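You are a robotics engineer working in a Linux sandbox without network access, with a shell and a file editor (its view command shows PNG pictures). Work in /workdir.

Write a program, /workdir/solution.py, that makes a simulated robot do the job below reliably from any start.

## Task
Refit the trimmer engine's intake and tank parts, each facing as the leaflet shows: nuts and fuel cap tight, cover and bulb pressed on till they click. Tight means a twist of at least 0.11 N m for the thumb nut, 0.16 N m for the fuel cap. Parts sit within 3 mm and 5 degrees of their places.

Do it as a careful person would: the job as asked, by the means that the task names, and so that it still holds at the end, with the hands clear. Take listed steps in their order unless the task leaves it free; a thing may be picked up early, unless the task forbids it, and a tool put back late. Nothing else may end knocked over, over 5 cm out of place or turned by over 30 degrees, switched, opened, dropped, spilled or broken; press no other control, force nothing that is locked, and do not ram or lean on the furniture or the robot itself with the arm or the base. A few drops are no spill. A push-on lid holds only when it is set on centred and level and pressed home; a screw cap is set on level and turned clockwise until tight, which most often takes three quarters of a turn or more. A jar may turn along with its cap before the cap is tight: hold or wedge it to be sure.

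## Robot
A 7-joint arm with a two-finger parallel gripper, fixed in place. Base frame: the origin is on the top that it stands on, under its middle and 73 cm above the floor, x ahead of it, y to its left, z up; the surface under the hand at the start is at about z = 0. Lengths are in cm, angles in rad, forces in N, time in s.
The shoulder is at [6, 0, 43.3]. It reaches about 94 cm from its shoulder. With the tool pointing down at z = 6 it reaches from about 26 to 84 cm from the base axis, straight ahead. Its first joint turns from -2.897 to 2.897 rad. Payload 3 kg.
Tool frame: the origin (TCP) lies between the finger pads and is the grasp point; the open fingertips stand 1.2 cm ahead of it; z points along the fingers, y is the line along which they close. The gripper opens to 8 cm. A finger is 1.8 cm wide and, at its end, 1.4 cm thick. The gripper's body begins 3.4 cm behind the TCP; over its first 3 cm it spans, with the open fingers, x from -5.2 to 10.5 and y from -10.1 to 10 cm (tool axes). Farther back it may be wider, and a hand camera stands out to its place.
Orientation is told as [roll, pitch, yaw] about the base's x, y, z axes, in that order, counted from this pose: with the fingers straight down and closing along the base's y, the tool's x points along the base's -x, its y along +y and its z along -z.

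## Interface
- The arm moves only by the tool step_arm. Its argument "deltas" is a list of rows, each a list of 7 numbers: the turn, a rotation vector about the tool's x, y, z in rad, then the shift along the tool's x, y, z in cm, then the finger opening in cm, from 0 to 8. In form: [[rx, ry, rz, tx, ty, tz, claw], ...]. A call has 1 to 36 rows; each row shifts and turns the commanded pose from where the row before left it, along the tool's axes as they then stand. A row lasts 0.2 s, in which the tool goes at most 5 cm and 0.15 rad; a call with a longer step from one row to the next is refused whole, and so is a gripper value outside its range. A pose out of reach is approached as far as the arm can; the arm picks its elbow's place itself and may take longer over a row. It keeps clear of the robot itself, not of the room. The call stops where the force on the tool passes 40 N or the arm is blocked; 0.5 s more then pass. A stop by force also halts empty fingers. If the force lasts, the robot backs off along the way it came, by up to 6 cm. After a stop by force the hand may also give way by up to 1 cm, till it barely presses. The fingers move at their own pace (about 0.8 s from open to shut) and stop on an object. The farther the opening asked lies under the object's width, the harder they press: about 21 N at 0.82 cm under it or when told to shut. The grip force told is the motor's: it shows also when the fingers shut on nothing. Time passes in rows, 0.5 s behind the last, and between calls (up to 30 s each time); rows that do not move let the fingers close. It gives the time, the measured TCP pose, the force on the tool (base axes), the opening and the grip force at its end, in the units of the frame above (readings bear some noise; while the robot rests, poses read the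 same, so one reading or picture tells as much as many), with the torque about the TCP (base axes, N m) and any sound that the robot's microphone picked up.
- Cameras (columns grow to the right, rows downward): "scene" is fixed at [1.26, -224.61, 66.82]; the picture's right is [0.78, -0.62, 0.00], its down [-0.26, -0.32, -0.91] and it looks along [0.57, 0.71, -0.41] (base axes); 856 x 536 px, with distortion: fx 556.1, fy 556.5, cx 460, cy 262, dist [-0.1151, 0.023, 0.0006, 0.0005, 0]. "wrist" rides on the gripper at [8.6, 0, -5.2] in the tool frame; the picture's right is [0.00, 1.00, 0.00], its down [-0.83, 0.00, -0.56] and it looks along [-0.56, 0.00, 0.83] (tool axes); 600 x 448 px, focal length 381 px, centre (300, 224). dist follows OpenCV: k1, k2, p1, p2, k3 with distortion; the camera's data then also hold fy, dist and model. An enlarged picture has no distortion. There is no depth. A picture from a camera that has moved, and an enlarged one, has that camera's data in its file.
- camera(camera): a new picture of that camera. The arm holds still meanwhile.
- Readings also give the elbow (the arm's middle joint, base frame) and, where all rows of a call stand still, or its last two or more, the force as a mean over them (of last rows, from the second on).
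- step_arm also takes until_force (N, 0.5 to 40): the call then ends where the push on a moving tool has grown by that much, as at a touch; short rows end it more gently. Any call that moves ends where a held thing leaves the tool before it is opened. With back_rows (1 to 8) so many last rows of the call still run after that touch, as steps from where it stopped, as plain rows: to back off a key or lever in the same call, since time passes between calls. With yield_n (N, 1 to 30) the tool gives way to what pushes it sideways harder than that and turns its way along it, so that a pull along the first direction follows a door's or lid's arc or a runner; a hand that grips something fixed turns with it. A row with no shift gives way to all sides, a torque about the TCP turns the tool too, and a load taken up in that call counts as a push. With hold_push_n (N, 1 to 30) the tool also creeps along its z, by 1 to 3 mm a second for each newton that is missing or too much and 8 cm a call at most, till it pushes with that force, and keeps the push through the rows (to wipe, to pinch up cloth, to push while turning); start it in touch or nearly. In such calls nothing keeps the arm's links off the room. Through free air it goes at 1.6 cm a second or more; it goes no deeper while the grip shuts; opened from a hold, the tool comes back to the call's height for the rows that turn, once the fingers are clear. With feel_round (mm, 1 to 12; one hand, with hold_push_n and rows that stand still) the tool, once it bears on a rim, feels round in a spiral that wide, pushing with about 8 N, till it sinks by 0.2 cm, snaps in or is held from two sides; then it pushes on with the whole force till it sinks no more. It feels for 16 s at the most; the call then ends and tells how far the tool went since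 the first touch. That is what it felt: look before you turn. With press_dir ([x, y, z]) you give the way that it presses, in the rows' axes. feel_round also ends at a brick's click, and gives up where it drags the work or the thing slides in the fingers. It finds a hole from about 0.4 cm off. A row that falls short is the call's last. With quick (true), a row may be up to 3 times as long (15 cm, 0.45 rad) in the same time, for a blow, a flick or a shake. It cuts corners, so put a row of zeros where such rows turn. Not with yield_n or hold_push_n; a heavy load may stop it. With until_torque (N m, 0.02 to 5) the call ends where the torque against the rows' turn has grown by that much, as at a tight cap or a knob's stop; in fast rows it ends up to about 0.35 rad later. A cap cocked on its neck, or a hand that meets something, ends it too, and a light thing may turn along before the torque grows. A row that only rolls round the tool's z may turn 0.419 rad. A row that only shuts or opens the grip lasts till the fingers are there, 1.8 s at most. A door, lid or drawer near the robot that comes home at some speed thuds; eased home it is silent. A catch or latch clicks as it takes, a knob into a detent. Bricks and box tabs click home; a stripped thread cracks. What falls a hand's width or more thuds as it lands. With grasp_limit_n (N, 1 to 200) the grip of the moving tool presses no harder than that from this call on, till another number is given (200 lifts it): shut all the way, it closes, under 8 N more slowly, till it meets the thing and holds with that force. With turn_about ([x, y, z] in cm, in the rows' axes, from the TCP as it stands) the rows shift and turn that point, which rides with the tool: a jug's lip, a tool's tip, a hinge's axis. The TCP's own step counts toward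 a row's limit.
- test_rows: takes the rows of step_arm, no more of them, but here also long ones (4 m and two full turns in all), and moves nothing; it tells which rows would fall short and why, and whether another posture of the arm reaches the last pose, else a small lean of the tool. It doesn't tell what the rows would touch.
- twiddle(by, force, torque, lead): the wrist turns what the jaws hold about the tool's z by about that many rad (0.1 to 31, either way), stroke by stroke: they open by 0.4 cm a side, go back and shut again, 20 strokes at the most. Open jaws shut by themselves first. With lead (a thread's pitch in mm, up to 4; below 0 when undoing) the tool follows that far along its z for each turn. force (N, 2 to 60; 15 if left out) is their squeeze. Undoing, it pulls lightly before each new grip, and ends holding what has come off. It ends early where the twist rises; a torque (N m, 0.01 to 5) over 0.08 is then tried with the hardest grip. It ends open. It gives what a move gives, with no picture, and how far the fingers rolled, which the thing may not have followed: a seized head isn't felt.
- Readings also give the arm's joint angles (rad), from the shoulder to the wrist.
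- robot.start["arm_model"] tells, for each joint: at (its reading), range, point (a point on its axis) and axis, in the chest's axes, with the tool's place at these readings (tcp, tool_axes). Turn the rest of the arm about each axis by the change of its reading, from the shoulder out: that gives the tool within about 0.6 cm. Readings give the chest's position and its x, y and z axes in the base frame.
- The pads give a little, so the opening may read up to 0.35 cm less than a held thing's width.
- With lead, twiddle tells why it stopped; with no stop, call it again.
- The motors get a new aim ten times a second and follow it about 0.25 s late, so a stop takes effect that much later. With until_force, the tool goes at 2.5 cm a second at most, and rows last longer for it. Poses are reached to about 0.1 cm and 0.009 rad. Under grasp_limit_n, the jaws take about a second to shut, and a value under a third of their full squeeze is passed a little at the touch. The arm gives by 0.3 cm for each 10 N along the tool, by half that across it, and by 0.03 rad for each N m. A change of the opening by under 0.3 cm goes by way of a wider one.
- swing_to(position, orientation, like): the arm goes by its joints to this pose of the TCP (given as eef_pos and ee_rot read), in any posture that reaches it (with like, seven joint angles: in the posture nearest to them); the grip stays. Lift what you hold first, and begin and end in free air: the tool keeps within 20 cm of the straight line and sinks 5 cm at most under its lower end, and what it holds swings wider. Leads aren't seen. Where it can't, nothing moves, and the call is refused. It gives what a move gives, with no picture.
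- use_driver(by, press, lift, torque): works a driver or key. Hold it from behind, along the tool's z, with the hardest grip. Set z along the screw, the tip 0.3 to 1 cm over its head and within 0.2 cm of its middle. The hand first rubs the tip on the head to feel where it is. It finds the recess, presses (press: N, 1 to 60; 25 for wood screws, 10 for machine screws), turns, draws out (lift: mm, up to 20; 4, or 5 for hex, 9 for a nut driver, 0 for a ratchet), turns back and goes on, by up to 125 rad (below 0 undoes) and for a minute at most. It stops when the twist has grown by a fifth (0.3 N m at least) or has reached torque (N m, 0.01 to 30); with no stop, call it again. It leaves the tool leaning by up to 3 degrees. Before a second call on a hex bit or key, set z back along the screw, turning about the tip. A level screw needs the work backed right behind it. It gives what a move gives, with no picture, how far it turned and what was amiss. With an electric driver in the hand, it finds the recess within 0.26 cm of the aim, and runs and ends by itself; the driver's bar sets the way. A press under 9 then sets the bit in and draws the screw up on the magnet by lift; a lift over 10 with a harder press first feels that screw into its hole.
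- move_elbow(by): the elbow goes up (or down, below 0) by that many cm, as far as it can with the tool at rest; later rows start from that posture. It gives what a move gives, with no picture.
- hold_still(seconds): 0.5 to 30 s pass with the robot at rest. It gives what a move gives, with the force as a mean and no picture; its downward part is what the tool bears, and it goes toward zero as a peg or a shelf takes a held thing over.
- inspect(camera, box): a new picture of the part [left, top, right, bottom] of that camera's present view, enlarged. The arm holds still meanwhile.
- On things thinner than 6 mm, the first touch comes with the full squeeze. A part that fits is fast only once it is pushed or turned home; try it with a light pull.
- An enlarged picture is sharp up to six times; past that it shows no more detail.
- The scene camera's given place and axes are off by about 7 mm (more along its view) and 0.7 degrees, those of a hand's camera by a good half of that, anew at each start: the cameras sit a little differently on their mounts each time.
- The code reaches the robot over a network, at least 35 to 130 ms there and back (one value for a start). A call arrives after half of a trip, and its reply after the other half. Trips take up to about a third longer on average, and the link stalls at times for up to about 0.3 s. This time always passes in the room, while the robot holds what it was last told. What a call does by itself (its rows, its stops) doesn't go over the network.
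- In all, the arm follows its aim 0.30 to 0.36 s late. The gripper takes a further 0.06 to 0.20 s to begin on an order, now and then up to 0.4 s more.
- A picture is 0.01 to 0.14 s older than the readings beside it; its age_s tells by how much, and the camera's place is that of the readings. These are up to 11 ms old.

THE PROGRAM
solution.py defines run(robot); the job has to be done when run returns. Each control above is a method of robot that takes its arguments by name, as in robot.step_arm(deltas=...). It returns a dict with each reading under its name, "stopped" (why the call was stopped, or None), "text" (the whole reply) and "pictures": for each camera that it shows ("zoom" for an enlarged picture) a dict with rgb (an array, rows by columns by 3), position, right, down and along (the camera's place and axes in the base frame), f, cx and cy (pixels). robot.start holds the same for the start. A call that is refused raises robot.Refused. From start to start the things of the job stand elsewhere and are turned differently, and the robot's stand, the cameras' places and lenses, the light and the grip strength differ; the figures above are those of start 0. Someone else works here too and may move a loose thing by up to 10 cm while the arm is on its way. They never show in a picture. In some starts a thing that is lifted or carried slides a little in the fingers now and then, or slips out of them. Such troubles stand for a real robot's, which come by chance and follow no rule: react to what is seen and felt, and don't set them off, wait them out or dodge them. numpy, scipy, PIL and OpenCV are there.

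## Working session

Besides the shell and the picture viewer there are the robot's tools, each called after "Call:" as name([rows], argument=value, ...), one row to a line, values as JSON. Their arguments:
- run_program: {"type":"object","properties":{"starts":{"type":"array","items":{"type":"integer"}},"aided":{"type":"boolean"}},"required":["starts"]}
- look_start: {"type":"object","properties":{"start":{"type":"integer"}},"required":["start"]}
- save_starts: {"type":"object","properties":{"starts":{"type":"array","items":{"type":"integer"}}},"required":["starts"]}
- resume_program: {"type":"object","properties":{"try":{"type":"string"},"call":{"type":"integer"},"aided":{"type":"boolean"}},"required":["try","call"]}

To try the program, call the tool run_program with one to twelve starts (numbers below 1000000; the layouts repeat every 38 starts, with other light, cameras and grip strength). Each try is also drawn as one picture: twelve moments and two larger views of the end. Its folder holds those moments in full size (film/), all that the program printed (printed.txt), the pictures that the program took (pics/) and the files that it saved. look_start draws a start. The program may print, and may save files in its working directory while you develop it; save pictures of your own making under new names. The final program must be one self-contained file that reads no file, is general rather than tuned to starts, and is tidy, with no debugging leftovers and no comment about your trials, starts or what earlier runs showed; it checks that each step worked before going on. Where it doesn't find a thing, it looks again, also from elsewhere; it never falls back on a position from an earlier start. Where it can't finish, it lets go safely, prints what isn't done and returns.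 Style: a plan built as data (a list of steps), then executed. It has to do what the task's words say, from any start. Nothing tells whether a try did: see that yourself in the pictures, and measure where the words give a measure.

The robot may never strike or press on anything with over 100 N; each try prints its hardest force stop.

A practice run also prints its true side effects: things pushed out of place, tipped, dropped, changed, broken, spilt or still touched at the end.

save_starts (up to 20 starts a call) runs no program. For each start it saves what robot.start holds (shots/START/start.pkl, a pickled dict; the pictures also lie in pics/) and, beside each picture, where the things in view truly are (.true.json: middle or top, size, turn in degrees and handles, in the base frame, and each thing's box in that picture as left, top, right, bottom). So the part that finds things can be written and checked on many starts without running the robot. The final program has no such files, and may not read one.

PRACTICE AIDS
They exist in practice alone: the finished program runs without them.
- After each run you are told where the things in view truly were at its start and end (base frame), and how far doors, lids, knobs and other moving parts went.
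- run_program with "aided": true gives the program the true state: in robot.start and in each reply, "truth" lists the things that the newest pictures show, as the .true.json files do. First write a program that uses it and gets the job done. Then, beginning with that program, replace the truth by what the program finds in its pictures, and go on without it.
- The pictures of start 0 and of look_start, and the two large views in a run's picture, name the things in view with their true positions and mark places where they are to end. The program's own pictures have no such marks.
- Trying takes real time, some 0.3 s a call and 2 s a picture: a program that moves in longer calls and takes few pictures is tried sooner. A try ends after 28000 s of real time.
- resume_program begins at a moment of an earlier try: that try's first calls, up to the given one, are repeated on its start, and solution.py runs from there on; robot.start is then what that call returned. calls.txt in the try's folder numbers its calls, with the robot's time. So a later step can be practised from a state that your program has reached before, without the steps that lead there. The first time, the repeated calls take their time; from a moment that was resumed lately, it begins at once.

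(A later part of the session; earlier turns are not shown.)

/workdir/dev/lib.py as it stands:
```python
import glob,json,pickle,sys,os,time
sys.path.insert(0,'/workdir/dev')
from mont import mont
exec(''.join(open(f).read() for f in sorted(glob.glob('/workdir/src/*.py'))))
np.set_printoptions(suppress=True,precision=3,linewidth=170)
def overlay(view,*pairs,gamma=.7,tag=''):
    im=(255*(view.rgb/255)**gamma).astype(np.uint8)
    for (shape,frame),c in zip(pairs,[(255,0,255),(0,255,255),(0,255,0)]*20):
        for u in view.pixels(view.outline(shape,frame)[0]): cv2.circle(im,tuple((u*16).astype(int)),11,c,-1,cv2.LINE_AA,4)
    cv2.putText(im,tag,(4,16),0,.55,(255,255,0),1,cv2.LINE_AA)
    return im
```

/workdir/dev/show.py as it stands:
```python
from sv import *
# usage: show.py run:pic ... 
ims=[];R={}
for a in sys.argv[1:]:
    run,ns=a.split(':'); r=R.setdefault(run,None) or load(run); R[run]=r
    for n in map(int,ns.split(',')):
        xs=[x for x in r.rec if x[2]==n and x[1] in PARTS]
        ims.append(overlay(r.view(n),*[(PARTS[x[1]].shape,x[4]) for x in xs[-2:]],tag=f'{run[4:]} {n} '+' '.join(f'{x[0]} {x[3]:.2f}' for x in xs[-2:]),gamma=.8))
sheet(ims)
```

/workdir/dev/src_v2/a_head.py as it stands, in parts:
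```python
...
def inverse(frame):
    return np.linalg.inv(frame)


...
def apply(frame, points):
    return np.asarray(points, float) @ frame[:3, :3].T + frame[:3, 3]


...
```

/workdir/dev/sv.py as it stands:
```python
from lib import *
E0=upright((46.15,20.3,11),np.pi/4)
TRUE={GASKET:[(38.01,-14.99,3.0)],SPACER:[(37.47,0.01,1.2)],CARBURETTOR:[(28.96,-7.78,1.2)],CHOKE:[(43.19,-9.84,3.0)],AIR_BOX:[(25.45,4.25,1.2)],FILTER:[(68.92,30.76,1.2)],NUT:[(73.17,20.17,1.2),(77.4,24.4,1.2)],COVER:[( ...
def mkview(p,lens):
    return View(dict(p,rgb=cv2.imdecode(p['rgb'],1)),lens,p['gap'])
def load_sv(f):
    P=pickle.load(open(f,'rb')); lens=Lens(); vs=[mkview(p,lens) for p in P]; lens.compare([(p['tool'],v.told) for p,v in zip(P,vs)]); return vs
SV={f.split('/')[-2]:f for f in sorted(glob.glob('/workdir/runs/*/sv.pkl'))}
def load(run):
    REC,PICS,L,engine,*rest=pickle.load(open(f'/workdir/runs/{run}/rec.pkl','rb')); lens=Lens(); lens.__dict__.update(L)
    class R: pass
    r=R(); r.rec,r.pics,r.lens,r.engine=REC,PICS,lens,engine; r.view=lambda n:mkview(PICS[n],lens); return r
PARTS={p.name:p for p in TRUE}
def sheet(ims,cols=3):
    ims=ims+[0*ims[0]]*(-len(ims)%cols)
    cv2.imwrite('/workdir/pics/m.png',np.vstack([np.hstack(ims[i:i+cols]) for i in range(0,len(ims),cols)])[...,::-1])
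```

```bash
cd /workdir; grep -n -iE "passed|40 N|too high|blocked" runs/030_start9/log.txt | cut -c1-400
```

```text
320:    . 557.8 [47.67, 13.63, 12.88] [-0.005, 0.398, -0.532] F [-1.33, -1.92, 3.82] T [0.02, -0.01, -0.03] g 0.47 40.2 q [1.1, 0.65, -0.82, 2.3, 0.98, 0.97, 0.05] ['stops so far: 1, the hardest at 40 N', 'stopped in row 1: the force on the tool passed its limit at 40 N (the readings are from after the stop); the commanded pose is now the measured one']
322:    . 559.9 [47.53, 13.57, 15.1] [-0.004, 0.398, -0.532] F [-0.07, -0.05, -0.22] T [0.02, -0.01, 0.03] g 0.47 39.7 q [1.14, 0.59, -0.86, 2.32, 0.92, 0.98, 0.09] ['stops so far: 1, the hardest at 40 N']
324:    . 568.4 [33.32, -3.84, 10.02] [0.009, 1.499, 1.576] F [0.0, 0.5, -0.6] T [0.0, 0.0, -0.03] g 0.47 40.2 q [1.29, 0.97, -0.56, 2.51, -0.6, 1.03, -0.23] ['stops so far: 1, the hardest at 40 N']
325:    . 569.5 [33.32, -3.83, 10.06] [0.005, 1.499, 1.573] F [0.13, 0.17, -0.33] T [0.01, 0.01, 0.0] g 0.47 40.2 q [1.29, 0.97, -0.56, 2.51, -0.6, 1.03, -0.23] ['stops so far: 1, the hardest at 40 N']
326:    . 576.4 [33.41, -3.71, 7.42] [0.003, 1.499, 1.571] F [0.1, -0.5, 0.7] T [0.02, -0.01, -0.01] g 0.47 40.1 q [1.27, 1.05, -0.52, 2.45, -0.57, 1.01, -0.23] ['stops so far: 1, the hardest at 40 N', "stopped in row 31: the force on the tool changed by as much as was asked; the commanded pose now lies on the row's line, as far along as the tool got"]
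327:    . 577.8 [33.41, -3.71, 7.42] [0.003, 1.499, 1.571] F [0.31, -0.1, 0.0] T [0.0, -0.03, 0.0] g 1.66 0.1 q [1.27, 1.05, -0.52, 2.45, -0.57, 1.01, -0.23] ['stops so far: 1, the hardest at 40 N']
328:    . 581.4 [33.32, 0.94, 7.83] [0.004, 1.504, 1.566] F [-1.5, -2.0, -0.7] T [-0.05, 0.04, -0.11] g 1.66 0.1 q [1.29, 1.01, -0.47, 2.38, -0.51, 1.14, -0.25] ['stops so far: 1, the hardest at 40 N', "stopped in row 15: the force on the tool changed by as much as was asked; the commanded pose now lies on the row's line, as far along as the tool got"]
329:    . 583.6 [33.32, 0.96, 12.74] [-0.047, 1.5, 1.52] F [-0.08, 0.07, 0.26] T [0.03, -0.04, 0.05] g 1.66 0.1 q [1.34, 0.85, -0.54, 2.49, -0.56, 1.18, -0.26] ['stops so far: 1, the hardest at 40 N']
331:    . 586.9 [33.34, 1.01, 15.72] [-0.047, 1.5, 1.518] F [0.24, -0.04, -0.05] T [-0.02, -0.03, 0.0] g 1.66 0.0 q [1.36, 0.75, -0.58, 2.54, -0.6, 1.23, -0.28] ['stops so far: 1, the hardest at 40 N']
332:    . 592.4 [51.08, 15.31, 24.86] [-0.002, 0.0, 0.628] F [0.41, 0.18, -0.11] T [0.0, 0.0, -0.02] g 1.66 0.0 q [1.09, 0.15, -0.74, 2.48, 0.18, 0.56, -0.43] ['stops so far: 1, the hardest at 40 N']
333:    . 594.6 [51.11, 15.39, 24.9] [0.004, 0.004, 0.628] F [-0.5, -0.3, 0.5] T [-0.03, -0.02, -0.01] g 1.66 0.1 q [0.41, 0.11, -0.08, 2.48, 0.02, 0.56, -0.32] ['stops so far: 1, the hardest at 40 N']
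334:    . 596.3 [51.11, 15.4, 24.89] [-0.001, 0.002, 0.628] F [0.3, -0.05, 0.02] T [0.01, -0.01, 0.01] g 8.04 0.1 q [0.41, 0.11, -0.08, 2.48, 0.01, 0.56, -0.31] ['stops so far: 1, the hardest at 40 N']
336:    . 599.5 [34.99, -1.69, 34.24] [0.0, 0.49, -0.059] F [-0.66, -0.22, 0.41] T [0.0, -0.01, -0.03] g 8.04 0.1 q [0.18, -0.37, -0.24, 2.65, -0.07, 1.34, 0.07] ['stops so far: 1, the hardest at 40 N']
342:    . 604.9 [51.38, -3.83, 34.27] [0.002, 0.496, -0.08] F [0.1, 0.01, 0.13] T [0.02, -0.01, 0.01] g 8.04 0.0 q [0.17, 0.13, -0.26, 2.1, 0.03, 1.41, -0.03] ['stops so far: 1, the hardest at 40 N']
343:    . 609.8 [33.46, 14.35, 34.01] [-0.002, 0.501, 0.482] F [-0.47, 0.27, -0.01] T [-0.01, -0.02, 0.01] g 8.04 0.0 q [0.45, -0.28, 0.03, 2.58, 0.0, 1.34, -0.0] ['stops so far: 1, the hardest at 40 N']
351:    . 616.1 [52.13, 15.77, 34.29] [0.0, 0.498, 0.328] F [0.77, 0.22, 0.3] T [0.02, 0.01, 0.02] g 8.04 0.0 q [0.36, 0.22, -0.03, 1.98, 0.0, 1.44, -0.0] ['stops so far: 1, the hardest at 40 N']
358:    . 624.2 [66.08, 31.24, 34.1] [0.0, 0.402, 0.478] F [0.04, 0.01, 0.82] T [0.02, -0.03, 0.0] g 8.04 0.0 q [0.46, 0.8, 0.04, 1.04, -0.02, 1.69, 0.01] ['stops so far: 1, the hardest at 40 N']
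365:    . 630.0 [67.91, 15.46, 34.14] [-0.004, 0.4, 0.244] F [-0.07, -0.55, -0.19] T [0.0, -0.01, -0.02] g 8.04 0.0 q [0.3, 0.63, -0.08, 1.35, 0.04, 1.57, -0.02] ['stops so far: 1, the hardest at 40 N']
366:    . 633.6 [67.59, 35.71, 32.51] [-0.004, 0.15, 0.523] F [0.33, 0.57, 0.17] T [0.0, 0.0, 0.03] g 8.04 0.1 q [0.5, 0.72, 0.04, 1.25, -0.03, 1.32, 0.02] ['stops so far: 1, the hardest at 40 N']
367:    . 636.8 [53.61, 34.4, 34.43] [-0.002, 0.501, 0.628] F [-0.79, -0.62, 0.27] T [-0.01, 0.01, 0.03] g 8.04 0.1 q [0.56, 0.52, 0.09, 1.51, -0.04, 1.61, 0.02] ['stops so far: 1, the hardest at 40 N']
368:    . 648.2 [37.17, -5.72, 30.46] [-0.001, 0.6, -0.183] F [-0.22, -0.38, -0.22] T [-0.04, -0.03, 0.0] g 8.04 0.0 q [0.1, -0.13, -0.28, 2.53, -0.03, 1.33, 0.03] ['stops so far: 1, the hardest at 40 N']
369:    . 652.7 [34.96, -2.95, 38.71] [-0.003, 0.4, -1.382] F [-0.17, 0.45, 0.02] T [-0.03, 0.0, 0.01] g 8.04 0.0 q [-0.1, -0.68, -0.21, 2.8, 0.25, 1.2, 1.02] ['stops so far: 1, the hardest at 40 N']
370:    . 656.2 [30.71, -4.69, 38.8] [-0.002, 0.4, -0.079] F [0.02, -0.43, 0.05] T [0.0, 0.03, 0.01] g 8.04 0.0 q [0.14, -0.66, -0.29, 2.74, -0.17, 1.46, 0.08] ['stops so far: 1, the hardest at 40 N']
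371:    . 660.3 [35.95, -17.97, 37.12] [-0.002, 0.15, 1.421] F [0.15, -0.18, -0.3] T [0.0, 0.01, 0.01] g 8.04 0.0 q [0.27, -0.76, -0.75, 2.76, -0.73, 1.09, -1.36] ['stops so far: 1, the hardest at 40 N']
372:    . 664.0 [44.9, -8.19, 29.88] [0.0, 0.15, 2.826] F [0.05, 0.19, -0.27] T [0.0, -0.02, 0.03] g 8.04 0.1 q [0.84, -0.57, -1.16, 2.74, -0.9, 0.69, -2.4] ['stops so far: 1, the hardest at 40 N']
374:    . 670.4 [48.6, 21.74, 42.71] [0.003, 0.602, 0.471] F [-0.06, 0.58, 0.23] T [0.02, -0.02, 0.0] g 8.04 0.0 q [0.86, 0.2, -0.42, 1.81, 0.06, 1.75, -0.05] ['stops so far: 1, the hardest at 40 N']
375:    . 675.1 [39.58, 24.16, 42.08] [0.002, 0.154, -0.733] F [-0.19, -0.39, -0.2] T [-0.02, -0.04, 0.0] g 8.04 0.1 q [0.85, -0.39, -0.27, 2.49, 0.06, 1.06, 1.31] ['stops so far: 1, the hardest at 40 N']
376:    . 679.5 [38.95, 15.75, 42.06] [0.003, 0.147, 0.569] F [0.01, -0.31, 0.07] T [0.02, -0.01, -0.01] g 8.04 0.1 q [0.98, -0.52, -0.48, 2.53, -0.24, 1.24, 0.1] ['stops so far: 1, the hardest at 40 N']
377:    . 684.0 [48.05, 13.35, 42.1] [0.002, 0.148, 2.067] F [0.3, 0.09, 0.47] T [-0.01, 0.03, -0.01] g 8.04 0.1 q [1.22, -0.46, -0.79, 2.42, -0.53, 1.11, -1.34] ['stops so far: 1, the hardest at 40 N']
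378:    . 688.7 [51.29, 21.78, 41.96] [-0.004, 0.153, -2.814] F [0.03, 0.22, -0.29] T [-0.03, -0.02, -0.02] g 8.04 0.0 q [1.65, -0.47, -1.13, 2.33, -0.56, 0.94, -2.61] ['stops so far: 1, the hardest at 40 N']
380:    . 726.2 [51.13, 18.88, 32.18] [0.005, 0.598, 0.396] F [0.06, 0.03, 0.13] T [-0.01, -0.01, -0.01] g 8.04 0.0 q [1.2, 0.48, -0.9, 1.89, 0.28, 1.57, -0.25] ['stops so far: 1, the hardest at 40 N']
381:    . 731.1 [42.39, 22.18, 31.59] [0.003, 0.15, -0.806] F [-0.07, -0.06, 0.11] T [-0.06, 0.02, -0.04] g 8.04 0.0 q [1.35, -0.25, -0.85, 2.58, -0.06, 0.76, 1.36] ['stops so far: 1, the hardest at 40 N']
382:    . 735.5 [41.16, 13.84, 31.58] [0.004, 0.148, 0.491] F [-0.36, -0.07, 0.11] T [-0.01, 0.0, 0.04] g 8.04 0.1 q [1.39, -0.47, -1.03, 2.63, -0.49, 0.99, 0.27] ['stops so far: 1, the hardest at 40 N']
383:    . 740.0 [50.11, 10.84, 31.62] [0.002, 0.15, 1.99] F [-0.01, 0.01, -0.12] T [0.0, -0.01, 0.0] g 8.04 0.0 q [1.68, -0.54, -1.38, 2.47, -0.86, 0.98, -1.1] ['stops so far: 1, the hardest at 40 N']
384:    . 744.5 [53.93, 18.77, 31.6] [-0.002, 0.148, -2.894] F [0.27, 0.42, 0.07] T [0.01, -0.01, 0.0] g 8.04 0.0 q [1.99, -0.82, -1.56, 2.34, -1.1, 0.99, -2.28] ['stops so far: 1, the hardest at 40 N']
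386:    . 781.9 [52.22, 23.64, 35.42] [-0.005, 0.601, 0.475] F [-0.23, 0.31, 0.06] T [0.0, -0.01, 0.01] g 8.04 0.1 q [2.7, -0.69, -2.01, 1.71, -0.45, 1.75, 0.38] ['stops so far: 1, the hardest at 40 N']
387:    . 786.8 [43.08, 26.32, 34.81] [0.0, 0.147, -0.726] F [-0.06, 0.01, 0.01] T [-0.01, -0.04, 0.02] g 8.04 0.0 q [1.64, -0.29, -1.05, 2.46, -0.14, 0.87, 1.42] ['stops so far: 1, the hardest at 40 N']
388:    . 791.1 [42.4, 17.98, 34.83] [0.004, 0.145, 0.576] F [0.21, -0.27, -0.07] T [-0.04, 0.02, 0.01] g 8.04 0.1 q [1.66, -0.57, -1.15, 2.5, -0.57, 1.14, 0.34] ['stops so far: 1, the hardest at 40 N']
389:    . 795.7 [51.68, 15.6, 34.86] [0.002, 0.151, 2.075] F [0.35, 0.0, -0.17] T [-0.01, 0.0, 0.0] g 8.04 0.2 q [1.9, -0.75, -1.4, 2.34, -0.98, 1.21, -1.03] ['stops so far: 1, the hardest at 40 N']
390:    . 800.4 [54.94, 23.9, 34.75] [0.0, 0.154, -2.812] F [0.34, -0.16, 0.07] T [0.04, -0.01, 0.01] g 8.04 0.1 q [2.15, -1.0, -1.5, 2.21, -1.18, 1.19, -2.27] ['stops so far: 1, the hardest at 40 N']
392:    . 837.9 [47.7, 15.11, 27.43] [0.001, 0.595, 0.347] F [0.06, 0.07, -0.01] T [0.0, 0.02, 0.03] g 8.04 0.0 q [2.4, -0.62, -1.97, 2.09, -0.46, 1.47, 0.39] ['stops so far: 1, the hardest at 40 N']
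393:    . 842.8 [39.07, 18.87, 26.83] [0.003, 0.15, -0.855] F [-0.08, 0.61, 0.01] T [0.01, -0.01, 0.01] g 8.04 0.0 q [1.42, -0.31, -1.01, 2.76, -0.21, 0.6, 1.47] ['stops so far: 1, the hardest at 40 N']
394:    . 847.2 [37.94, 10.86, 26.78] [0.004, 0.148, 0.445] F [-0.08, -0.13, 0.02] T [-0.01, 0.0, -0.02] g 8.04 0.1 q [1.39, -0.55, -1.16, 2.77, -0.68, 0.9, 0.39] ['stops so far: 1, the hardest at 40 N']
395:    . 851.7 [46.23, 7.06, 26.8] [0.002, 0.152, 1.944] F [0.42, -0.38, -0.11] T [-0.02, -0.02, 0.0] g 8.04 0.0 q [1.59, -0.67, -1.44, 2.62, -1.09, 0.96, -0.96] ['stops so far: 1, the hardest at 40 N']
396:    . 856.2 [50.51, 15.01, 26.8] [0.002, 0.148, -2.939] F [0.33, 0.13, 0.34] T [-0.03, 0.0, -0.03] g 8.04 0.1 q [1.88, -0.9, -1.59, 2.48, -1.27, 0.95, -2.18] ['stops so far: 1, the hardest at 40 N']
403:    . 895.5 [33.94, -2.31, 14.44] [-0.002, 0.897, -0.002] F [0.61, -0.28, -0.9] T [0.02, -0.01, 0.02] g 4.98 0.1 q [2.1, -0.69, -2.26, 2.42, -0.54, 1.33, 0.42] ['stops so far: 1, the hardest at 40 N']
405:    . 900.2 [33.92, -2.29, 11.45] [-0.003, 0.897, -0.01] F [0.16, 0.26, 0.02] T [-0.01, 0.0, 0.01] g 4.98 0.1 q [2.14, -0.77, -2.33, 2.39, -0.6, 1.29, 0.45] ['stops so far: 1, the hardest at 40 N']
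407:    . 908.2 [33.98, -2.3, 5.34] [-0.003, 0.897, -0.01] F [0.17, 0.04, -0.05] T [0.01, -0.03, 0.0] g 4.98 0.0 q [2.22, -0.94, -2.44, 2.3, -0.71, 1.23, 0.5] ['stops so far: 1, the hardest at 40 N']
408:    . 910.0 [33.98, -2.3, 5.34] [-0.003, 0.897, -0.01] F [-0.14, 0.06, 0.11] T [-0.05, -0.01, 0.01] g 3.37 39.9 q [2.22, -0.94, -2.45, 2.3, -0.71, 1.23, 0.5] ['stops so far: 1, the hardest at 40 N']
410:    . 912.3 [33.97, -2.25, 7.61] [-0.003, 0.897, -0.01] F [0.05, -0.47, -0.19] T [0.02, 0.0, -0.04] g 3.37 40.7 q [2.19, -0.88, -2.4, 2.33, -0.68, 1.26, 0.49] ['stops so far: 1, the hardest at 40 N']
412:    . 921.8 [36.52, -0.64, 5.63] [0.0, -0.452, 0.782] F [-0.7, 0.4, 0.1] T [0.01, 0.01, -0.02] g 3.32 40.5 q [1.49, -1.14, -2.42, 2.62, -2.41, 0.36, 0.47] ['stops so far: 1, the hardest at 40 N']
413:    . 923.1 [36.52, -0.63, 5.66] [0.0, -0.452, 0.782] F [-0.04, -0.52, -0.47] T [-0.03, 0.0, -0.06] g 3.32 40.4 q [1.49, -1.14, -2.42, 2.62, -2.41, 0.36, 0.47] ['stops so far: 1, the hardest at 40 N']
414:    . 930.1 [36.63, -0.47, 3.09] [0.0, -0.452, 0.782] F [-0.5, 0.9, -0.2] T [0.01, -0.01, -0.03] g 3.32 39.9 q [1.52, -1.22, -2.46, 2.56, -2.47, 0.38, 0.48] ['stops so far: 1, the hardest at 40 N', "stopped in row 31: the force on the tool changed by as much as was asked; the commanded pose now lies on the row's line, as far along as the tool got"]
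415:    . 931.6 [36.67, -0.54, 3.08] [0.0, -0.452, 0.782] F [-0.06, -0.17, 0.23] T [-0.03, 0.04, 0.0] g 4.55 0.1 q [1.52, -1.22, -2.46, 2.56, -2.47, 0.38, 0.47] ['stops so far: 1, the hardest at 40 N']
416:    . 936.2 [34.82, -2.41, 8.47] [0.0, -0.452, 0.782] F [-0.22, -0.02, 0.11] T [-0.01, 0.02, 0.04] g 4.55 0.0 q [1.44, -0.99, -2.4, 2.68, -2.38, 0.27, 0.45] ['stops so far: 1, the hardest at 40 N']
417:    . 939.0 [34.76, -2.3, 13.52] [0.0, -0.452, 0.782] F [-0.4, -0.33, 0.24] T [-0.03, 0.0, -0.01] g 4.55 0.0 q [1.4, -0.79, -2.28, 2.78, -2.23, 0.16, 0.43] ['stops so far: 1, the hardest at 40 N']
419:    . 943.7 [50.91, 15.11, 24.94] [0.0, -0.002, 0.628] F [0.36, -0.15, -0.11] T [0.0, -0.02, -0.02] g 4.55 0.1 q [2.1, -0.45, -1.83, 2.44, -0.71, 0.7, 0.2] ['stops so far: 1, the hardest at 40 N']
420:    . 947.8 [51.08, 15.35, 24.92] [-0.002, 0.002, 0.632] F [0.4, -0.6, 0.0] T [-0.03, 0.0, -0.03] g 4.55 0.0 q [0.4, 0.11, -0.08, 2.48, 0.01, 0.56, -0.31] ['stops so far: 1, the hardest at 40 N']
421:    . 951.7 [35.12, -1.63, 34.3] [0.003, 0.501, -0.056] F [-0.65, -0.61, 0.46] T [0.0, 0.03, 0.01] g 4.55 0.2 q [0.14, -0.35, -0.2, 2.64, -0.05, 1.35, 0.05] ['stops so far: 1, the hardest at 40 N']
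428:    . 962.0 [51.37, -3.9, 34.22] [0.0, 0.499, -0.091] F [0.59, -0.22, 0.11] T [0.0, 0.02, 0.02] g 4.55 0.0 q [0.13, 0.13, -0.22, 2.1, 0.03, 1.41, -0.02] ['stops so far: 1, the hardest at 40 N']
431:    . 968.5 [33.52, 14.42, 34.08] [-0.002, 0.499, 0.479] F [-0.74, 0.34, -0.09] T [-0.01, 0.01, 0.02] g 4.55 0.1 q [0.41, -0.28, 0.07, 2.58, 0.02, 1.34, -0.01] ['stops so far: 1, the hardest at 40 N']
438:    . 976.9 [51.96, 15.7, 34.16] [0.0, 0.504, 0.326] F [0.64, 0.27, 0.23] T [-0.02, -0.01, 0.0] g 4.55 0.1 q [0.32, 0.22, 0.01, 1.98, 0.0, 1.45, 0.0] ['stops so far: 1, the hardest at 40 N']
441:    . 982.8 [66.12, 31.25, 34.31] [-0.002, 0.4, 0.475] F [0.51, 0.15, 0.7] T [-0.03, 0.03, -0.01] g 4.55 0.0 q [0.44, 0.81, 0.07, 1.04, -0.04, 1.7, 0.03] ['stops so far: 1, the hardest at 40 N']
448:    . 990.2 [67.9, 15.49, 34.25] [0.0, 0.401, 0.246] F [0.09, -0.34, 0.02] T [-0.02, -0.02, -0.02] g 4.55 0.0 q [0.25, 0.63, -0.0, 1.34, 0.0, 1.57, -0.0] ['stops so far: 1, the hardest at 40 N']
449:    . 994.1 [67.61, 35.47, 32.57] [-0.004, 0.148, 0.522] F [0.33, 0.46, 0.03] T [-0.01, -0.01, -0.02] g 4.55 0.0 q [0.48, 0.71, 0.06, 1.26, -0.04, 1.32, 0.02] ['stops so far: 1, the hardest at 40 N']
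451:    . 998.0 [53.28, 34.3, 34.18] [0.003, 0.497, 0.628] F [-0.96, -0.2, 0.03] T [-0.01, 0.01, 0.0] g 4.55 0.1 q [0.53, 0.51, 0.12, 1.54, -0.04, 1.59, 0.03] ['stops so far: 1, the hardest at 40 N']
452:    . 1007.7 [40.98, -0.89, 26.74] [0.005, 0.602, -0.014] F [-0.32, -0.47, -0.45] T [0.01, 0.04, -0.01] g 4.55 0.1 q [0.16, 0.05, -0.18, 2.45, 0.01, 1.25, -0.02] ['stops so far: 1, the hardest at 40 N']
453:    . 1012.3 [39.31, 11.22, 33.38] [0.003, 0.15, -1.218] F [-0.03, 0.51, 0.19] T [-0.03, -0.01, 0.0] g 4.55 0.0 q [0.16, -0.46, 0.12, 2.8, 0.28, 0.82, 1.29] ['stops so far: 1, the hardest at 40 N']
454:    . 1017.2 [34.21, -0.87, 34.93] [0.0, 0.403, 0.079] F [-0.53, -0.6, 0.14] T [0.01, 0.02, -0.02] g 4.55 0.1 q [0.19, -0.48, -0.2, 2.72, -0.11, 1.3, 0.0] ['stops so far: 1, the hardest at 40 N']
455:    . 1022.1 [40.4, -12.41, 33.28] [-0.002, 0.146, 1.576] F [0.03, -0.3, -0.32] T [0.01, -0.02, 0.02] g 4.55 0.2 q [0.28, -0.51, -0.62, 2.78, -0.59, 0.84, -1.45] ['stops so far: 1, the hardest at 40 N']
456:    . 1026.8 [46.14, -1.9, 26.05] [-0.002, 0.148, 2.977] F [-0.11, 0.24, -0.19] T [0.05, 0.01, 0.01] g 4.55 0.0 q [0.82, -0.22, -0.97, 2.79, -0.52, 0.37, -2.65] ['stops so far: 1, the hardest at 40 N']
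462:    . 1064.2 [35.45, -1.6, 7.34] [-0.015, -0.009, 0.787] F [0.47, 0.21, 0.01] T [0.0, 0.0, -0.01] g 3.82 0.0 q [-0.4, 0.59, 0.52, 2.81, 0.96, -0.35, -1.68] ['stops so far: 1, the hardest at 40 N']
< truncated lines 73-386 >
... 1.3, 0.0, 1.02, -0.03, 0.62, 0.11] ['stops so far: 1, the hardest at 40 N']
1069:    . 2351.4 [58.68, 12.72, 14.45] [0.002, -0.199, 0.778] F [0.44, 0.3, -0.36] T [-0.01, 0.0, 0.01] g 2.22 40.0 q [0.04, 0.5, 0.18, 2.33, 0.14, 0.16, -0.72] ['stops so far: 1, the hardest at 40 N']
1073:    . 2355.0 [58.71, 12.66, 12.81] [0.002, -0.199, 0.778] F [-0.17, -0.05, -0.44] T [-0.02, -0.04, 0.0] g 2.22 40.0 q [0.04, 0.55, 0.18, 2.31, 0.14, 0.12, -0.72] ['stops so far: 1, the hardest at 40 N']
1074:    . 2359.1 [58.73, 12.68, 11.85] [0.002, -0.199, 0.778] F [0.1, 0.2, 0.5] T [0.02, -0.02, 0.0] g 2.22 40.6 q [0.04, 0.57, 0.18, 2.3, 0.14, 0.11, -0.72] ['stops so far: 1, the hardest at 40 N']
1075:    . 2361.0 [58.78, 12.71, 11.51] [-0.002, -0.199, 0.78] F [-0.6, 0.8, 0.2] T [-0.24, -0.09, 0.07] g 2.22 40.2 q [0.05, 0.58, 0.18, 2.3, 0.13, 0.1, -0.72] ['heard: snap', 'stops so far: 1, the hardest at 40 N', "stopped in row 6: the force on the tool changed by as much as was asked; the commanded pose now lies on the row's line, as far along as the tool got"]
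1078:    . 2363.0 [58.78, 12.71, 11.51] [-0.003, -0.197, 0.78] F [0.7, 0.3, -0.8] T [-0.24, -0.15, 0.02] g 2.22 40.1 q [0.06, 0.58, 0.17, 2.3, 0.13, 0.1, -0.72] ['stops so far: 1, the hardest at 40 N', "stopped in row 6: the force on the tool changed by as much as was asked; the commanded pose now lies on the row's line, as far along as the tool got"]
1080:    . 2364.5 [58.84, 12.75, 11.49] [-0.003, -0.197, 0.78] F [-0.17, 0.01, -0.23] T [-0.01, -0.02, -0.01] g 3.45 0.0 q [0.06, 0.58, 0.17, 2.3, 0.13, 0.1, -0.72] ['stops so far: 1, the hardest at 40 N']
1081:    . 2367.1 [58.78, 12.71, 16.04] [-0.003, -0.197, 0.78] F [0.1, 0.09, 0.09] T [0.01, 0.01, 0.02] g 3.45 0.1 q [0.04, 0.46, 0.18, 2.34, 0.13, 0.19, -0.71] ['stops so far: 1, the hardest at 40 N']
1083:    . 2368.8 [58.78, 12.71, 16.15] [-0.003, -0.197, 0.78] F [0.26, 0.02, -0.31] T [0.01, 0.01, 0.0] g 8.0 0.0 q [0.04, 0.45, 0.18, 2.34, 0.13, 0.19, -0.71] ['stops so far: 1, the hardest at 40 N']
1087:    . 2372.0 [51.06, 15.33, 25.09] [0.0, -0.002, 0.623] F [-0.62, 0.02, -0.07] T [0.0, 0.01, 0.0] g 8.0 0.0 q [0.18, 0.1, 0.14, 2.48, -0.03, 0.56, -0.28] ['stops so far: 1, the hardest at 40 N']
1091:    . 2377.4 [77.48, 37.93, 8.96] [0.002, -0.399, 0.52] F [0.33, 0.25, 0.2] T [0.0, 0.0, 0.0] g 5.81 0.0 q [0.43, 1.21, 0.08, 1.18, -0.11, 0.36, 0.02] ['stops so far: 1, the hardest at 40 N']
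1093:    . 2382.2 [77.56, 37.91, 6.01] [0.002, -0.399, 0.52] F [-0.08, -0.13, 0.04] T [-0.04, 0.02, 0.02] g 5.81 0.1 q [0.43, 1.29, 0.08, 1.1, -0.11, 0.35, 0.01] ['stops so far: 1, the hardest at 40 N']
1095:    . 2386.5 [77.64, 38.15, 3.43] [0.002, -0.399, 0.52] F [0.0, 0.29, 0.12] T [0.01, 0.02, 0.04] g 5.81 0.1 q [0.44, 1.38, 0.08, 1.0, -0.11, 0.36, 0.01] ['stops so far: 1, the hardest at 40 N']
1096:    . 2388.2 [77.65, 38.15, 3.44] [0.002, -0.399, 0.52] F [-0.29, -0.02, -0.1] T [0.0, -0.02, 0.0] g 4.17 40.1 q [0.44, 1.38, 0.08, 1.0, -0.11, 0.36, 0.01] ['stops so far: 1, the hardest at 40 N']
1101:    . 2391.0 [77.62, 38.15, 5.66] [0.002, -0.399, 0.52] F [0.07, -0.02, -0.26] T [0.0, -0.03, 0.03] g 4.17 39.8 q [0.44, 1.31, 0.08, 1.08, -0.11, 0.36, 0.01] ['stops so far: 1, the hardest at 40 N']
1102:    . 2394.2 [77.69, 37.96, 23.31] [0.0, -0.399, 0.522] F [-0.3, -0.2, -0.3] T [-0.05, 0.02, 0.01] g 5.16 0.1 q [0.41, 0.9, 0.09, 1.35, -0.1, 0.5, 0.01] ['heard: thud', 'stops so far: 1, the hardest at 40 N']
1104:    . 2396.3 [77.69, 37.96, 23.29] [0.0, -0.399, 0.522] F [-0.19, -0.07, -0.26] T [0.0, -0.02, -0.02] g 0.0 30.1 q [0.41, 0.9, 0.09, 1.35, -0.1, 0.5, 0.01] ['stops so far: 1, the hardest at 40 N']
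1106:    . 2397.9 [77.69, 37.96, 23.29] [0.0, -0.399, 0.522] F [0.09, 0.01, 0.06] T [0.01, 0.02, 0.01] g 0.98 0.0 q [0.41, 0.9, 0.09, 1.35, -0.1, 0.5, 0.01] ['stops so far: 1, the hardest at 40 N']
1107:    . 2401.2 [77.7, 37.99, 26.3] [0.0, -0.399, 0.522] F [0.12, 0.42, 0.19] T [0.0, -0.01, 0.0] g 0.98 0.1 q [0.41, 0.85, 0.1, 1.36, -0.1, 0.54, 0.01] ['stops so far: 1, the hardest at 40 N']
1108:    . 2405.3 [51.17, 15.14, 24.75] [-0.003, 0.002, 0.625] F [-0.14, -0.44, -0.05] T [-0.03, -0.01, 0.0] g 0.98 0.1 q [0.17, 0.11, 0.15, 2.48, -0.04, 0.56, -0.27] ['stops so far: 1, the hardest at 40 N']
1109:    . 2407.3 [51.18, 15.15, 24.74] [-0.003, 0.002, 0.625] F [0.2, -0.11, 0.0] T [0.0, 0.0, 0.0] g 8.01 0.1 q [0.17, 0.11, 0.15, 2.48, -0.04, 0.56, -0.27] ['stops so far: 1, the hardest at 40 N']
1111:    . 2411.1 [35.05, -1.73, 34.03] [0.002, 0.499, -0.056] F [-0.59, -0.48, 0.73] T [0.01, 0.0, -0.02] g 8.01 0.1 q [-0.03, -0.34, -0.03, 2.64, -0.01, 1.34, 0.0] ['stops so far: 1, the hardest at 40 N']
1112:    . 2414.8 [51.44, -3.95, 34.07] [0.002, 0.503, -0.078] F [0.76, -0.4, 0.29] T [0.04, 0.0, 0.0] g 8.01 0.2 q [-0.04, 0.14, -0.05, 2.09, 0.0, 1.41, -0.01] ['stops so far: 1, the hardest at 40 N']
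1113:    . 2419.1 [33.75, 14.23, 34.17] [-0.002, 0.497, 0.482] F [-0.84, 0.79, -0.02] T [0.01, 0.0, -0.04] g 8.01 0.1 q [0.25, -0.29, 0.22, 2.58, 0.05, 1.34, -0.06] ['stops so far: 1, the hardest at 40 N']
1117:    . 2424.4 [52.18, 15.68, 34.17] [0.0, 0.503, 0.332] F [0.21, -0.06, 0.66] T [0.02, 0.02, -0.01] g 8.01 0.1 q [0.18, 0.23, 0.16, 1.97, -0.03, 1.45, 0.02] ['stops so far: 1, the hardest at 40 N']
1118:    . 2428.3 [66.09, 31.19, 33.92] [-0.004, 0.402, 0.475] F [0.41, 0.24, 0.78] T [0.01, -0.02, 0.0] g 8.01 0.0 q [0.36, 0.81, 0.2, 1.05, -0.13, 1.69, 0.06] ['stops so far: 1, the hardest at 40 N']
1120:    . 2432.6 [67.94, 15.59, 34.14] [-0.002, 0.403, 0.246] F [0.15, -0.16, -0.08] T [-0.02, 0.02, -0.01] g 8.01 0.1 q [0.16, 0.64, 0.13, 1.34, -0.07, 1.58, 0.04] ['stops so far: 1, the hardest at 40 N']
1121:    . 2436.5 [67.58, 35.57, 32.57] [-0.002, 0.15, 0.52] F [0.53, 0.44, 0.01] T [-0.02, 0.05, -0.03] g 8.01 0.1 q [0.38, 0.73, 0.22, 1.25, -0.14, 1.33, 0.08] ['stops so far: 1, the hardest at 40 N']
1122:    . 2439.7 [53.35, 34.29, 34.2] [0.0, 0.501, 0.626] F [-0.85, -0.22, 0.16] T [-0.01, -0.03, -0.03] g 8.01 0.0 q [0.41, 0.53, 0.27, 1.53, -0.11, 1.61, 0.08] ['stops so far: 1, the hardest at 40 N']
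1123:    . 2450.3 [66.63, 47.87, 22.93] [-0.004, -0.202, -0.708] F [0.0, -0.1, -0.14] T [0.02, 0.03, -0.03] g 8.01 0.1 q [0.76, 0.95, -0.09, 1.15, -0.15, 1.03, 1.5] ['stops so far: 1, the hardest at 40 N']
1124:    . 2455.3 [72.11, 34.4, 26.85] [-0.002, 0.152, 0.59] F [0.13, -0.43, 0.18] T [0.01, 0.0, 0.0] g 8.01 0.0 q [0.37, 0.94, 0.2, 1.03, -0.18, 1.34, -0.03] ['stops so far: 1, the hardest at 40 N']
1125:    . 2462.2 [80.03, 38.82, 35.6] [-0.003, 0.4, -2.796] F [-0.27, 0.26, 0.3] T [-0.03, 0.01, 0.01] g 8.01 0.0 q [0.16, 0.91, 0.54, 1.11, -0.61, 0.86, -2.73] ['stops so far: 1, the hardest at 40 N']
1131:    . 2470.3 [77.63, 38.07, 9.0] [0.0, 0.398, -2.749] F [0.25, 0.11, -0.06] T [0.01, -0.01, -0.01] g 5.79 0.1 q [0.21, 1.28, 0.4, 1.12, -0.78, 0.48, -2.63] ['stops so far: 1, the hardest at 40 N']
1133:    . 2475.1 [77.62, 38.11, 6.02] [0.0, 0.398, -2.749] F [-0.13, 0.06, 0.19] T [0.01, 0.01, -0.01] g 5.79 0.1 q [0.23, 1.36, 0.39, 1.04, -0.78, 0.47, -2.64] ['stops so far: 1, the hardest at 40 N']
1135:    . 2479.4 [77.7, 38.13, 3.52] [0.0, 0.398, -2.749] F [0.03, -0.09, -0.08] T [-0.03, -0.02, -0.02] g 5.79 0.0 q [0.25, 1.44, 0.39, 0.95, -0.77, 0.47, -2.66] ['stops so far: 1, the hardest at 40 N']
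1136:    . 2481.8 [77.71, 38.13, 3.54] [0.0, 0.398, -2.749] F [0.16, -0.03, 0.08] T [0.03, 0.02, -0.01] g 4.2 40.1 q [0.25, 1.44, 0.39, 0.95, -0.77, 0.47, -2.66] ['stops so far: 1, the hardest at 40 N']
1141:    . 2484.7 [77.66, 38.18, 5.88] [0.0, 0.398, -2.749] F [0.1, 0.04, 0.0] T [-0.01, -0.04, 0.01] g 4.2 40.2 q [0.23, 1.36, 0.39, 1.03, -0.78, 0.47, -2.64] ['stops so far: 1, the hardest at 40 N']
1142:    . 2492.7 [54.62, 8.35, 16.4] [-0.005, 0.436, 0.522] F [0.63, 0.11, -0.5] T [0.02, -0.01, 0.01] g 4.2 39.9 q [0.25, 0.5, -0.04, 2.09, -0.14, 0.98, -0.21] ['stops so far: 1, the hardest at 40 N']
1146:    . 2496.3 [54.62, 8.33, 14.71] [0.0, 0.449, 0.524] F [0.15, 0.04, -0.33] T [0.01, -0.03, 0.01] g 4.2 39.8 q [0.25, 0.54, -0.04, 2.07, -0.14, 0.96, -0.21] ['stops so far: 1, the hardest at 40 N']
1147:    . 2500.1 [54.61, 8.32, 13.98] [0.0, 0.449, 0.524] F [0.8, 0.2, -0.9] T [0.0, 0.03, 0.01] g 4.2 40.4 q [0.25, 0.56, -0.04, 2.07, -0.14, 0.95, -0.21] ['stops so far: 1, the hardest at 40 N']
1148:    . 2503.5 [54.56, 8.33, 12.68] [0.0, 0.449, 0.524] F [0.6, -0.2, -0.1] T [0.0, -0.02, 0.0] g 4.2 39.9 q [0.25, 0.59, -0.04, 2.06, -0.14, 0.92, -0.2] ['stops so far: 1, the hardest at 40 N', "stopped in row 14: the force on the tool changed by as much as was asked; the commanded pose now lies on the row's line, as far along as the tool got"]
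1152:    . 2505.3 [54.55, 8.33, 12.67] [0.0, 0.449, 0.524] F [-0.06, -0.08, 0.26] T [0.02, 0.01, 0.02] g 5.27 0.0 q [0.25, 0.59, -0.04, 2.06, -0.14, 0.92, -0.2] ['stops so far: 1, the hardest at 40 N']
1153:    . 2509.0 [54.57, 8.35, 15.0] [0.0, 0.449, 0.524] F [-0.16, 0.01, -0.03] T [0.04, -0.02, 0.03] g 5.27 0.0 q [0.25, 0.54, -0.04, 2.07, -0.14, 0.96, -0.21] ['stops so far: 1, the hardest at 40 N']
1154:    . 2515.1 [54.24, 8.19, 15.02] [0.0, -0.002, -2.927] F [0.2, 0.11, -0.19] T [-0.01, -0.03, -0.03] g 5.27 0.1 q [-0.48, 0.48, 0.56, 2.38, -0.64, 0.43, -2.73] ['stops so far: 1, the hardest at 40 N']
1155:    . 2519.3 [54.26, 8.17, 12.27] [0.0, -0.002, -2.927] F [-0.36, -0.19, -0.03] T [-0.03, -0.01, -0.01] g 5.27 0.0 q [-0.42, 0.56, 0.48, 2.35, -0.71, 0.38, -2.68] ['stops so far: 1, the hardest at 40 N']
1156:    . 2521.0 [54.26, 8.21, 12.28] [0.0, -0.002, -2.927] F [-0.09, 0.39, 0.02] T [0.0, 0.01, 0.0] g 4.21 39.7 q [-0.42, 0.56, 0.48, 2.35, -0.71, 0.38, -2.68] ['stops so far: 1, the hardest at 40 N']
1157:    . 2525.3 [54.28, 8.19, 12.1] [0.002, 0.0, -0.044] F [-0.5, 0.9, 0.2] T [0.01, -0.01, 0.05] g 4.21 39.6 q [0.3, 0.48, -0.1, 2.39, 0.18, 0.28, 0.08] ['stops so far: 1, the hardest at 40 N']
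1158:    . 2526.8 [54.28, 8.19, 12.09] [0.0, 0.0, -0.045] F [-0.05, 0.1, -0.2] T [-0.02, 0.01, 0.01] g 5.19 0.1 q [0.3, 0.48, -0.1, 2.39, 0.18, 0.28, 0.08] ['stops so far: 1, the hardest at 40 N']
1159:    . 2533.1 [54.26, 8.2, 12.1] [0.002, -0.004, -2.931] F [0.2, -0.18, -0.16] T [0.01, -0.04, 0.03] g 5.19 0.0 q [-0.43, 0.56, 0.49, 2.34, -0.74, 0.39, -2.66] ['stops so far: 1, the hardest at 40 N']
1160:    . 2535.3 [54.26, 8.19, 12.11] [0.002, -0.004, -2.931] F [0.11, -0.11, 0.18] T [0.0, -0.03, 0.0] g 4.21 39.9 q [-0.43, 0.56, 0.49, 2.34, -0.74, 0.39, -2.66] ['stops so far: 1, the hardest at 40 N']
1161:    . 2540.5 [54.27, 8.19, 11.98] [0.004, -0.002, -0.046] F [-0.2, 0.5, 0.2] T [-0.01, -0.01, -0.03] g 4.21 40.1 q [0.3, 0.48, -0.1, 2.39, 0.19, 0.27, 0.07] ['stops so far: 1, the hardest at 40 N']
1162:    . 2542.9 [54.28, 8.21, 12.06] [-0.004, 0.003, -0.045] F [0.24, -0.07, -0.31] T [-0.01, 0.01, 0.0] g 5.25 0.0 q [0.31, 0.48, -0.11, 2.38, 0.18, 0.28, 0.08] ['stops so far: 1, the hardest at 40 N']
1163:    . 2549.2 [54.25, 8.17, 11.96] [0.002, -0.003, -2.937] F [0.12, 0.13, 0.4] T [-0.02, 0.0, -0.01] g 5.25 0.1 q [-0.42, 0.56, 0.48, 2.34, -0.74, 0.39, -2.65] ['stops so far: 1, the hardest at 40 N']
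1164:    . 2551.6 [54.25, 8.19, 11.97] [0.004, -0.004, -2.932] F [-0.11, 0.15, 0.03] T [0.0, -0.03, -0.05] g 4.2 40.3 q [-0.42, 0.56, 0.48, 2.34, -0.74, 0.39, -2.66] ['stops so far: 1, the hardest at 40 N']
1165:    . 2555.9 [54.28, 8.19, 11.81] [0.005, 0.0, -0.052] F [0.4, 0.0, 0.1] T [0.22, -0.16, 0.02] g 4.2 39.2 q [0.3, 0.49, -0.11, 2.38, 0.2, 0.27, 0.07] ['stops so far: 1, the hardest at 40 N']
1166:    . 2557.4 [54.28, 8.19, 11.81] [0.005, 0.0, -0.052] F [-0.31, -0.11, -0.12] T [0.02, 0.0, 0.02] g 5.3 0.1 q [0.3, 0.49, -0.11, 2.38, 0.2, 0.27, 0.07] ['stops so far: 1, the hardest at 40 N']
1167:    . 2563.8 [54.27, 8.2, 11.82] [-0.003, -0.007, -2.93] F [-0.22, 0.12, 0.13] T [0.02, 0.04, -0.04] g 5.3 0.1 q [-0.43, 0.57, 0.49, 2.34, -0.73, 0.39, -2.66] ['stops so far: 1, the hardest at 40 N']
1168:    . 2566.1 [54.27, 8.19, 11.83] [-0.003, -0.007, -2.93] F [-0.09, -0.24, 0.23] T [0.03, 0.01, 0.02] g 4.23 40.1 q [-0.43, 0.57, 0.49, 2.34, -0.73, 0.39, -2.66] ['stops so far: 1, the hardest at 40 N']
1169:    . 2569.4 [54.28, 8.19, 11.73] [-0.004, -0.004, 1.183] F [-1.0, 0.5, 0.3] T [-0.04, -0.03, -0.19] g 4.23 39.7 q [0.02, 0.49, 0.11, 2.39, -0.2, 0.26, -0.87] ['stops so far: 1, the hardest at 40 N', 'stopped in row 13: the torque grew by the amount asked; the commanded pose is now the measured one']
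1170:    . 2570.9 [54.28, 8.19, 11.73] [-0.005, -0.004, 1.199] F [0.1, -0.05, -0.07] T [-0.02, -0.01, -0.02] g 5.22 0.1 q [0.02, 0.49, 0.11, 2.39, -0.21, 0.26, -0.88] ['stops so far: 1, the hardest at 40 N']
1171:    . 2574.3 [54.26, 8.24, 11.72] [0.0, 0.002, 2.565] F [-0.17, 0.47, 0.07] T [-0.02, 0.0, 0.0] g 5.22 0.1 q [-0.28, 0.54, 0.36, 2.36, -0.6, 0.33, -1.96] ['stops so far: 1, the hardest at 40 N']
1172:    . 2576.5 [54.24, 8.21, 11.72] [0.0, 0.002, 2.564] F [-0.43, -0.21, 0.29] T [0.04, 0.01, 0.02] g 4.18 40.4 q [-0.28, 0.54, 0.36, 2.36, -0.6, 0.33, -1.96] ['stops so far: 1, the hardest at 40 N']
1173:    . 2577.8 [54.24, 8.21, 11.72] [0.0, 0.002, 2.525] F [0.8, -1.2, -0.1] T [-0.01, -0.02, 0.24] g 4.18 39.9 q [-0.28, 0.54, 0.36, 2.36, -0.59, 0.33, -1.93] ['stops so far: 1, the hardest at 40 N']
1174:    . 2579.1 [54.24, 8.21, 11.71] [0.0, 0.002, 2.479] F [0.6, 0.5, -0.9] T [0.05, -0.04, 0.24] g 4.18 40.3 q [-0.27, 0.53, 0.35, 2.36, -0.58, 0.32, -1.89] ['stops so far: 1, the hardest at 40 N']
1175:    . 2580.4 [54.24, 8.21, 11.71] [0.0, 0.002, 2.426] F [-0.7, 2.4, 0.8] T [-0.03, 0.05, 0.27] g 4.19 39.8 q [-0.26, 0.53, 0.34, 2.36, -0.57, 0.32, -1.84] ['stops so far: 1, the hardest at 40 N']
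1176:    . 2581.8 [54.25, 8.21, 11.71] [0.0, 0.001, 2.377] F [-2.6, 1.2, 1.0] T [0.0, 0.0, 0.28] g 4.19 40.0 q [-0.25, 0.53, 0.33, 2.36, -0.55, 0.32, -1.81] ['stops so far: 1, the hardest at 40 N']
1179:    . 2583.3 [54.31, 8.17, 11.71] [0.0, 0.002, 2.368] F [-0.65, 0.16, -0.09] T [0.01, -0.03, -0.03] g 5.42 0.1 q [-0.25, 0.53, 0.33, 2.36, -0.55, 0.32, -1.8] ['stops so far: 1, the hardest at 40 N']
1180:    . 2585.9 [54.25, 8.16, 15.96] [-0.002, 0.002, 2.367] F [-0.22, -0.62, -0.07] T [-0.02, -0.01, 0.01] g 5.42 0.0 q [-0.33, 0.42, 0.43, 2.4, -0.46, 0.4, -1.87] ['stops so far: 1, the hardest at 40 N']
1182:    . 2587.7 [54.28, 8.13, 16.02] [-0.002, 0.002, 2.367] F [0.05, 0.22, -0.1] T [-0.03, 0.04, -0.01] g 7.98 0.1 q [-0.33, 0.41, 0.44, 2.4, -0.45, 0.4, -1.87] ['stops so far: 1, the hardest at 40 N']
1186:    . 2593.0 [51.09, 15.28, 25.0] [0.007, 0.0, 0.634] F [-0.17, 0.26, -0.01] T [0.03, 0.0, 0.0] g 7.98 0.0 q [-0.15, 0.12, 0.47, 2.48, -0.09, 0.56, -0.25] ['stops so far: 1, the hardest at 40 N']
1187:    . 2595.0 [51.11, 15.37, 24.9] [0.0, -0.004, 0.625] F [0.1, -0.5, 0.0] T [0.03, -0.02, 0.0] g 7.98 0.1 q [0.36, 0.1, -0.03, 2.48, 0.01, 0.55, -0.3] ['stops so far: 1, the hardest at 40 N']
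```

```bash
cd /workdir; sed -n 311,320p runs/030_start9/log.txt | sed -E 's/ q \[[^]]*\]//' | cut -c1-200; cd dev; python3 - <<'EOF'
from sv import *
seen={}
for s in range(38):
    for f in glob.glob(f'/workdir/shots/{s}/pics/*.true.json'):
        T=json.load(open(f)); T=T if isinstance(T,list) else T.get('things',T)
        for t in T:
            if t['name'] not in PARTS and 'board' not in t['name']: seen[s,t['name']]=t
print(list(seen.values())[0])
rows=[]
for (s,n),t in seen.items():
    c=apply(inverse(E0),t['centre']); rows.append((c[1],s,n,c.round(0).tolist(),t.get('turn',t.get('yaw'))))
for r in sorted(rows)[:8]+sorted(rows)[-2:]: print(r[1:])
print(sorted(r[3][0] for r in rows))
EOF
python3 show.py 030_start9:187,188,189 030_start11:232,233,234
```

```text
STEP choke plate
DID best_grasp choke plate  
DID best_grasp choke plate  w3.62 play1.6 [47.5, 13.9, 12.4] yaw-0.52 roll0.00 lean0.40
    . 544.5 [47.69, 13.89, 18.32] [0.0, 0.4, -0.523] F [0.41, 0.32, -0.75] T [0.01, 0.0, 0.01] g 5.18 0.2 
SEE look_again choke plate pic 188 0.8 [47.758 13.919 12.15 ] yaw 168.8 tilt 156.2
    . 549.0 [47.68, 13.91, 15.34] [0.0, 0.4, -0.523] F [-0.02, 0.2, 0.01] T [0.03, -0.02, -0.02] g 5.18 0.1 
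SEE look_again choke plate pic 189 0.8 [47.759 13.914 12.143] yaw 168.6 tilt 156.2
    . 553.3 [47.59, 13.8, 12.64] [0.0, 0.4, -0.532] F [0.01, -0.2, 0.11] T [0.02, 0.01, 0.02] g 5.18 0.0 
    . 556.3 [47.61, 13.81, 12.44] [0.0, 0.4, -0.532] F [0.6, 0.5, -1.0] T [0.0, 0.02, -0.02] g 5.18 0.1 ["stopped in row 12: the force on the tool changed by as much as was asked; the commanded pose n
    . 557.8 [47.67, 13.63, 12.88] [-0.005, 0.398, -0.532] F [-1.33, -1.92, 3.82] T [0.02, -0.01, -0.03] g 0.47 40.2 ['stops so far: 1, the hardest at 40 N', 'stopped in row 1: the force on the tool pa
{'name': 'leaflet', 'centre': [35.4, 44.0, 13.3], 'size': [42.0, 19.3, 26.5], 'yaw': 52.0, 'tilt': 0, 'foot_top_z': [0.0, 26.5], 'box': [92, 114, 186, 198]}
(6, 'leaflet', [-7.0, 22.0, 2.0], 50.0)
(12, 'leaflet', [-3.0, 22.0, 2.0], 49.0)
(20, 'leaflet', [-5.0, 22.0, 2.0], 51.0)
(17, 'leaflet', [1.0, 23.0, 2.0], 45.0)
(30, 'leaflet', [-2.0, 23.0, 2.0], 48.0)
(21, 'leaflet', [1.0, 24.0, 2.0], 50.0)
(33, 'leaflet', [8.0, 24.0, 2.0], 44.0)
(8, 'leaflet', [4.0, 24.0, 2.0], 39.0)
(5, 'leaflet', [-1.0, 30.0, 2.0], 20.0)
(18, 'leaflet', [-1.0, 31.0, 2.0], 24.0)
[-7.0, -5.0, -4.0, -3.0, -2.0, -2.0, -1.0, -1.0, 0.0, 1.0, 1.0, 2.0, 3.0, 4.0, 5.0, 6.0, 7.0, 8.0, 9.0, 9.0, 9.0]
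```

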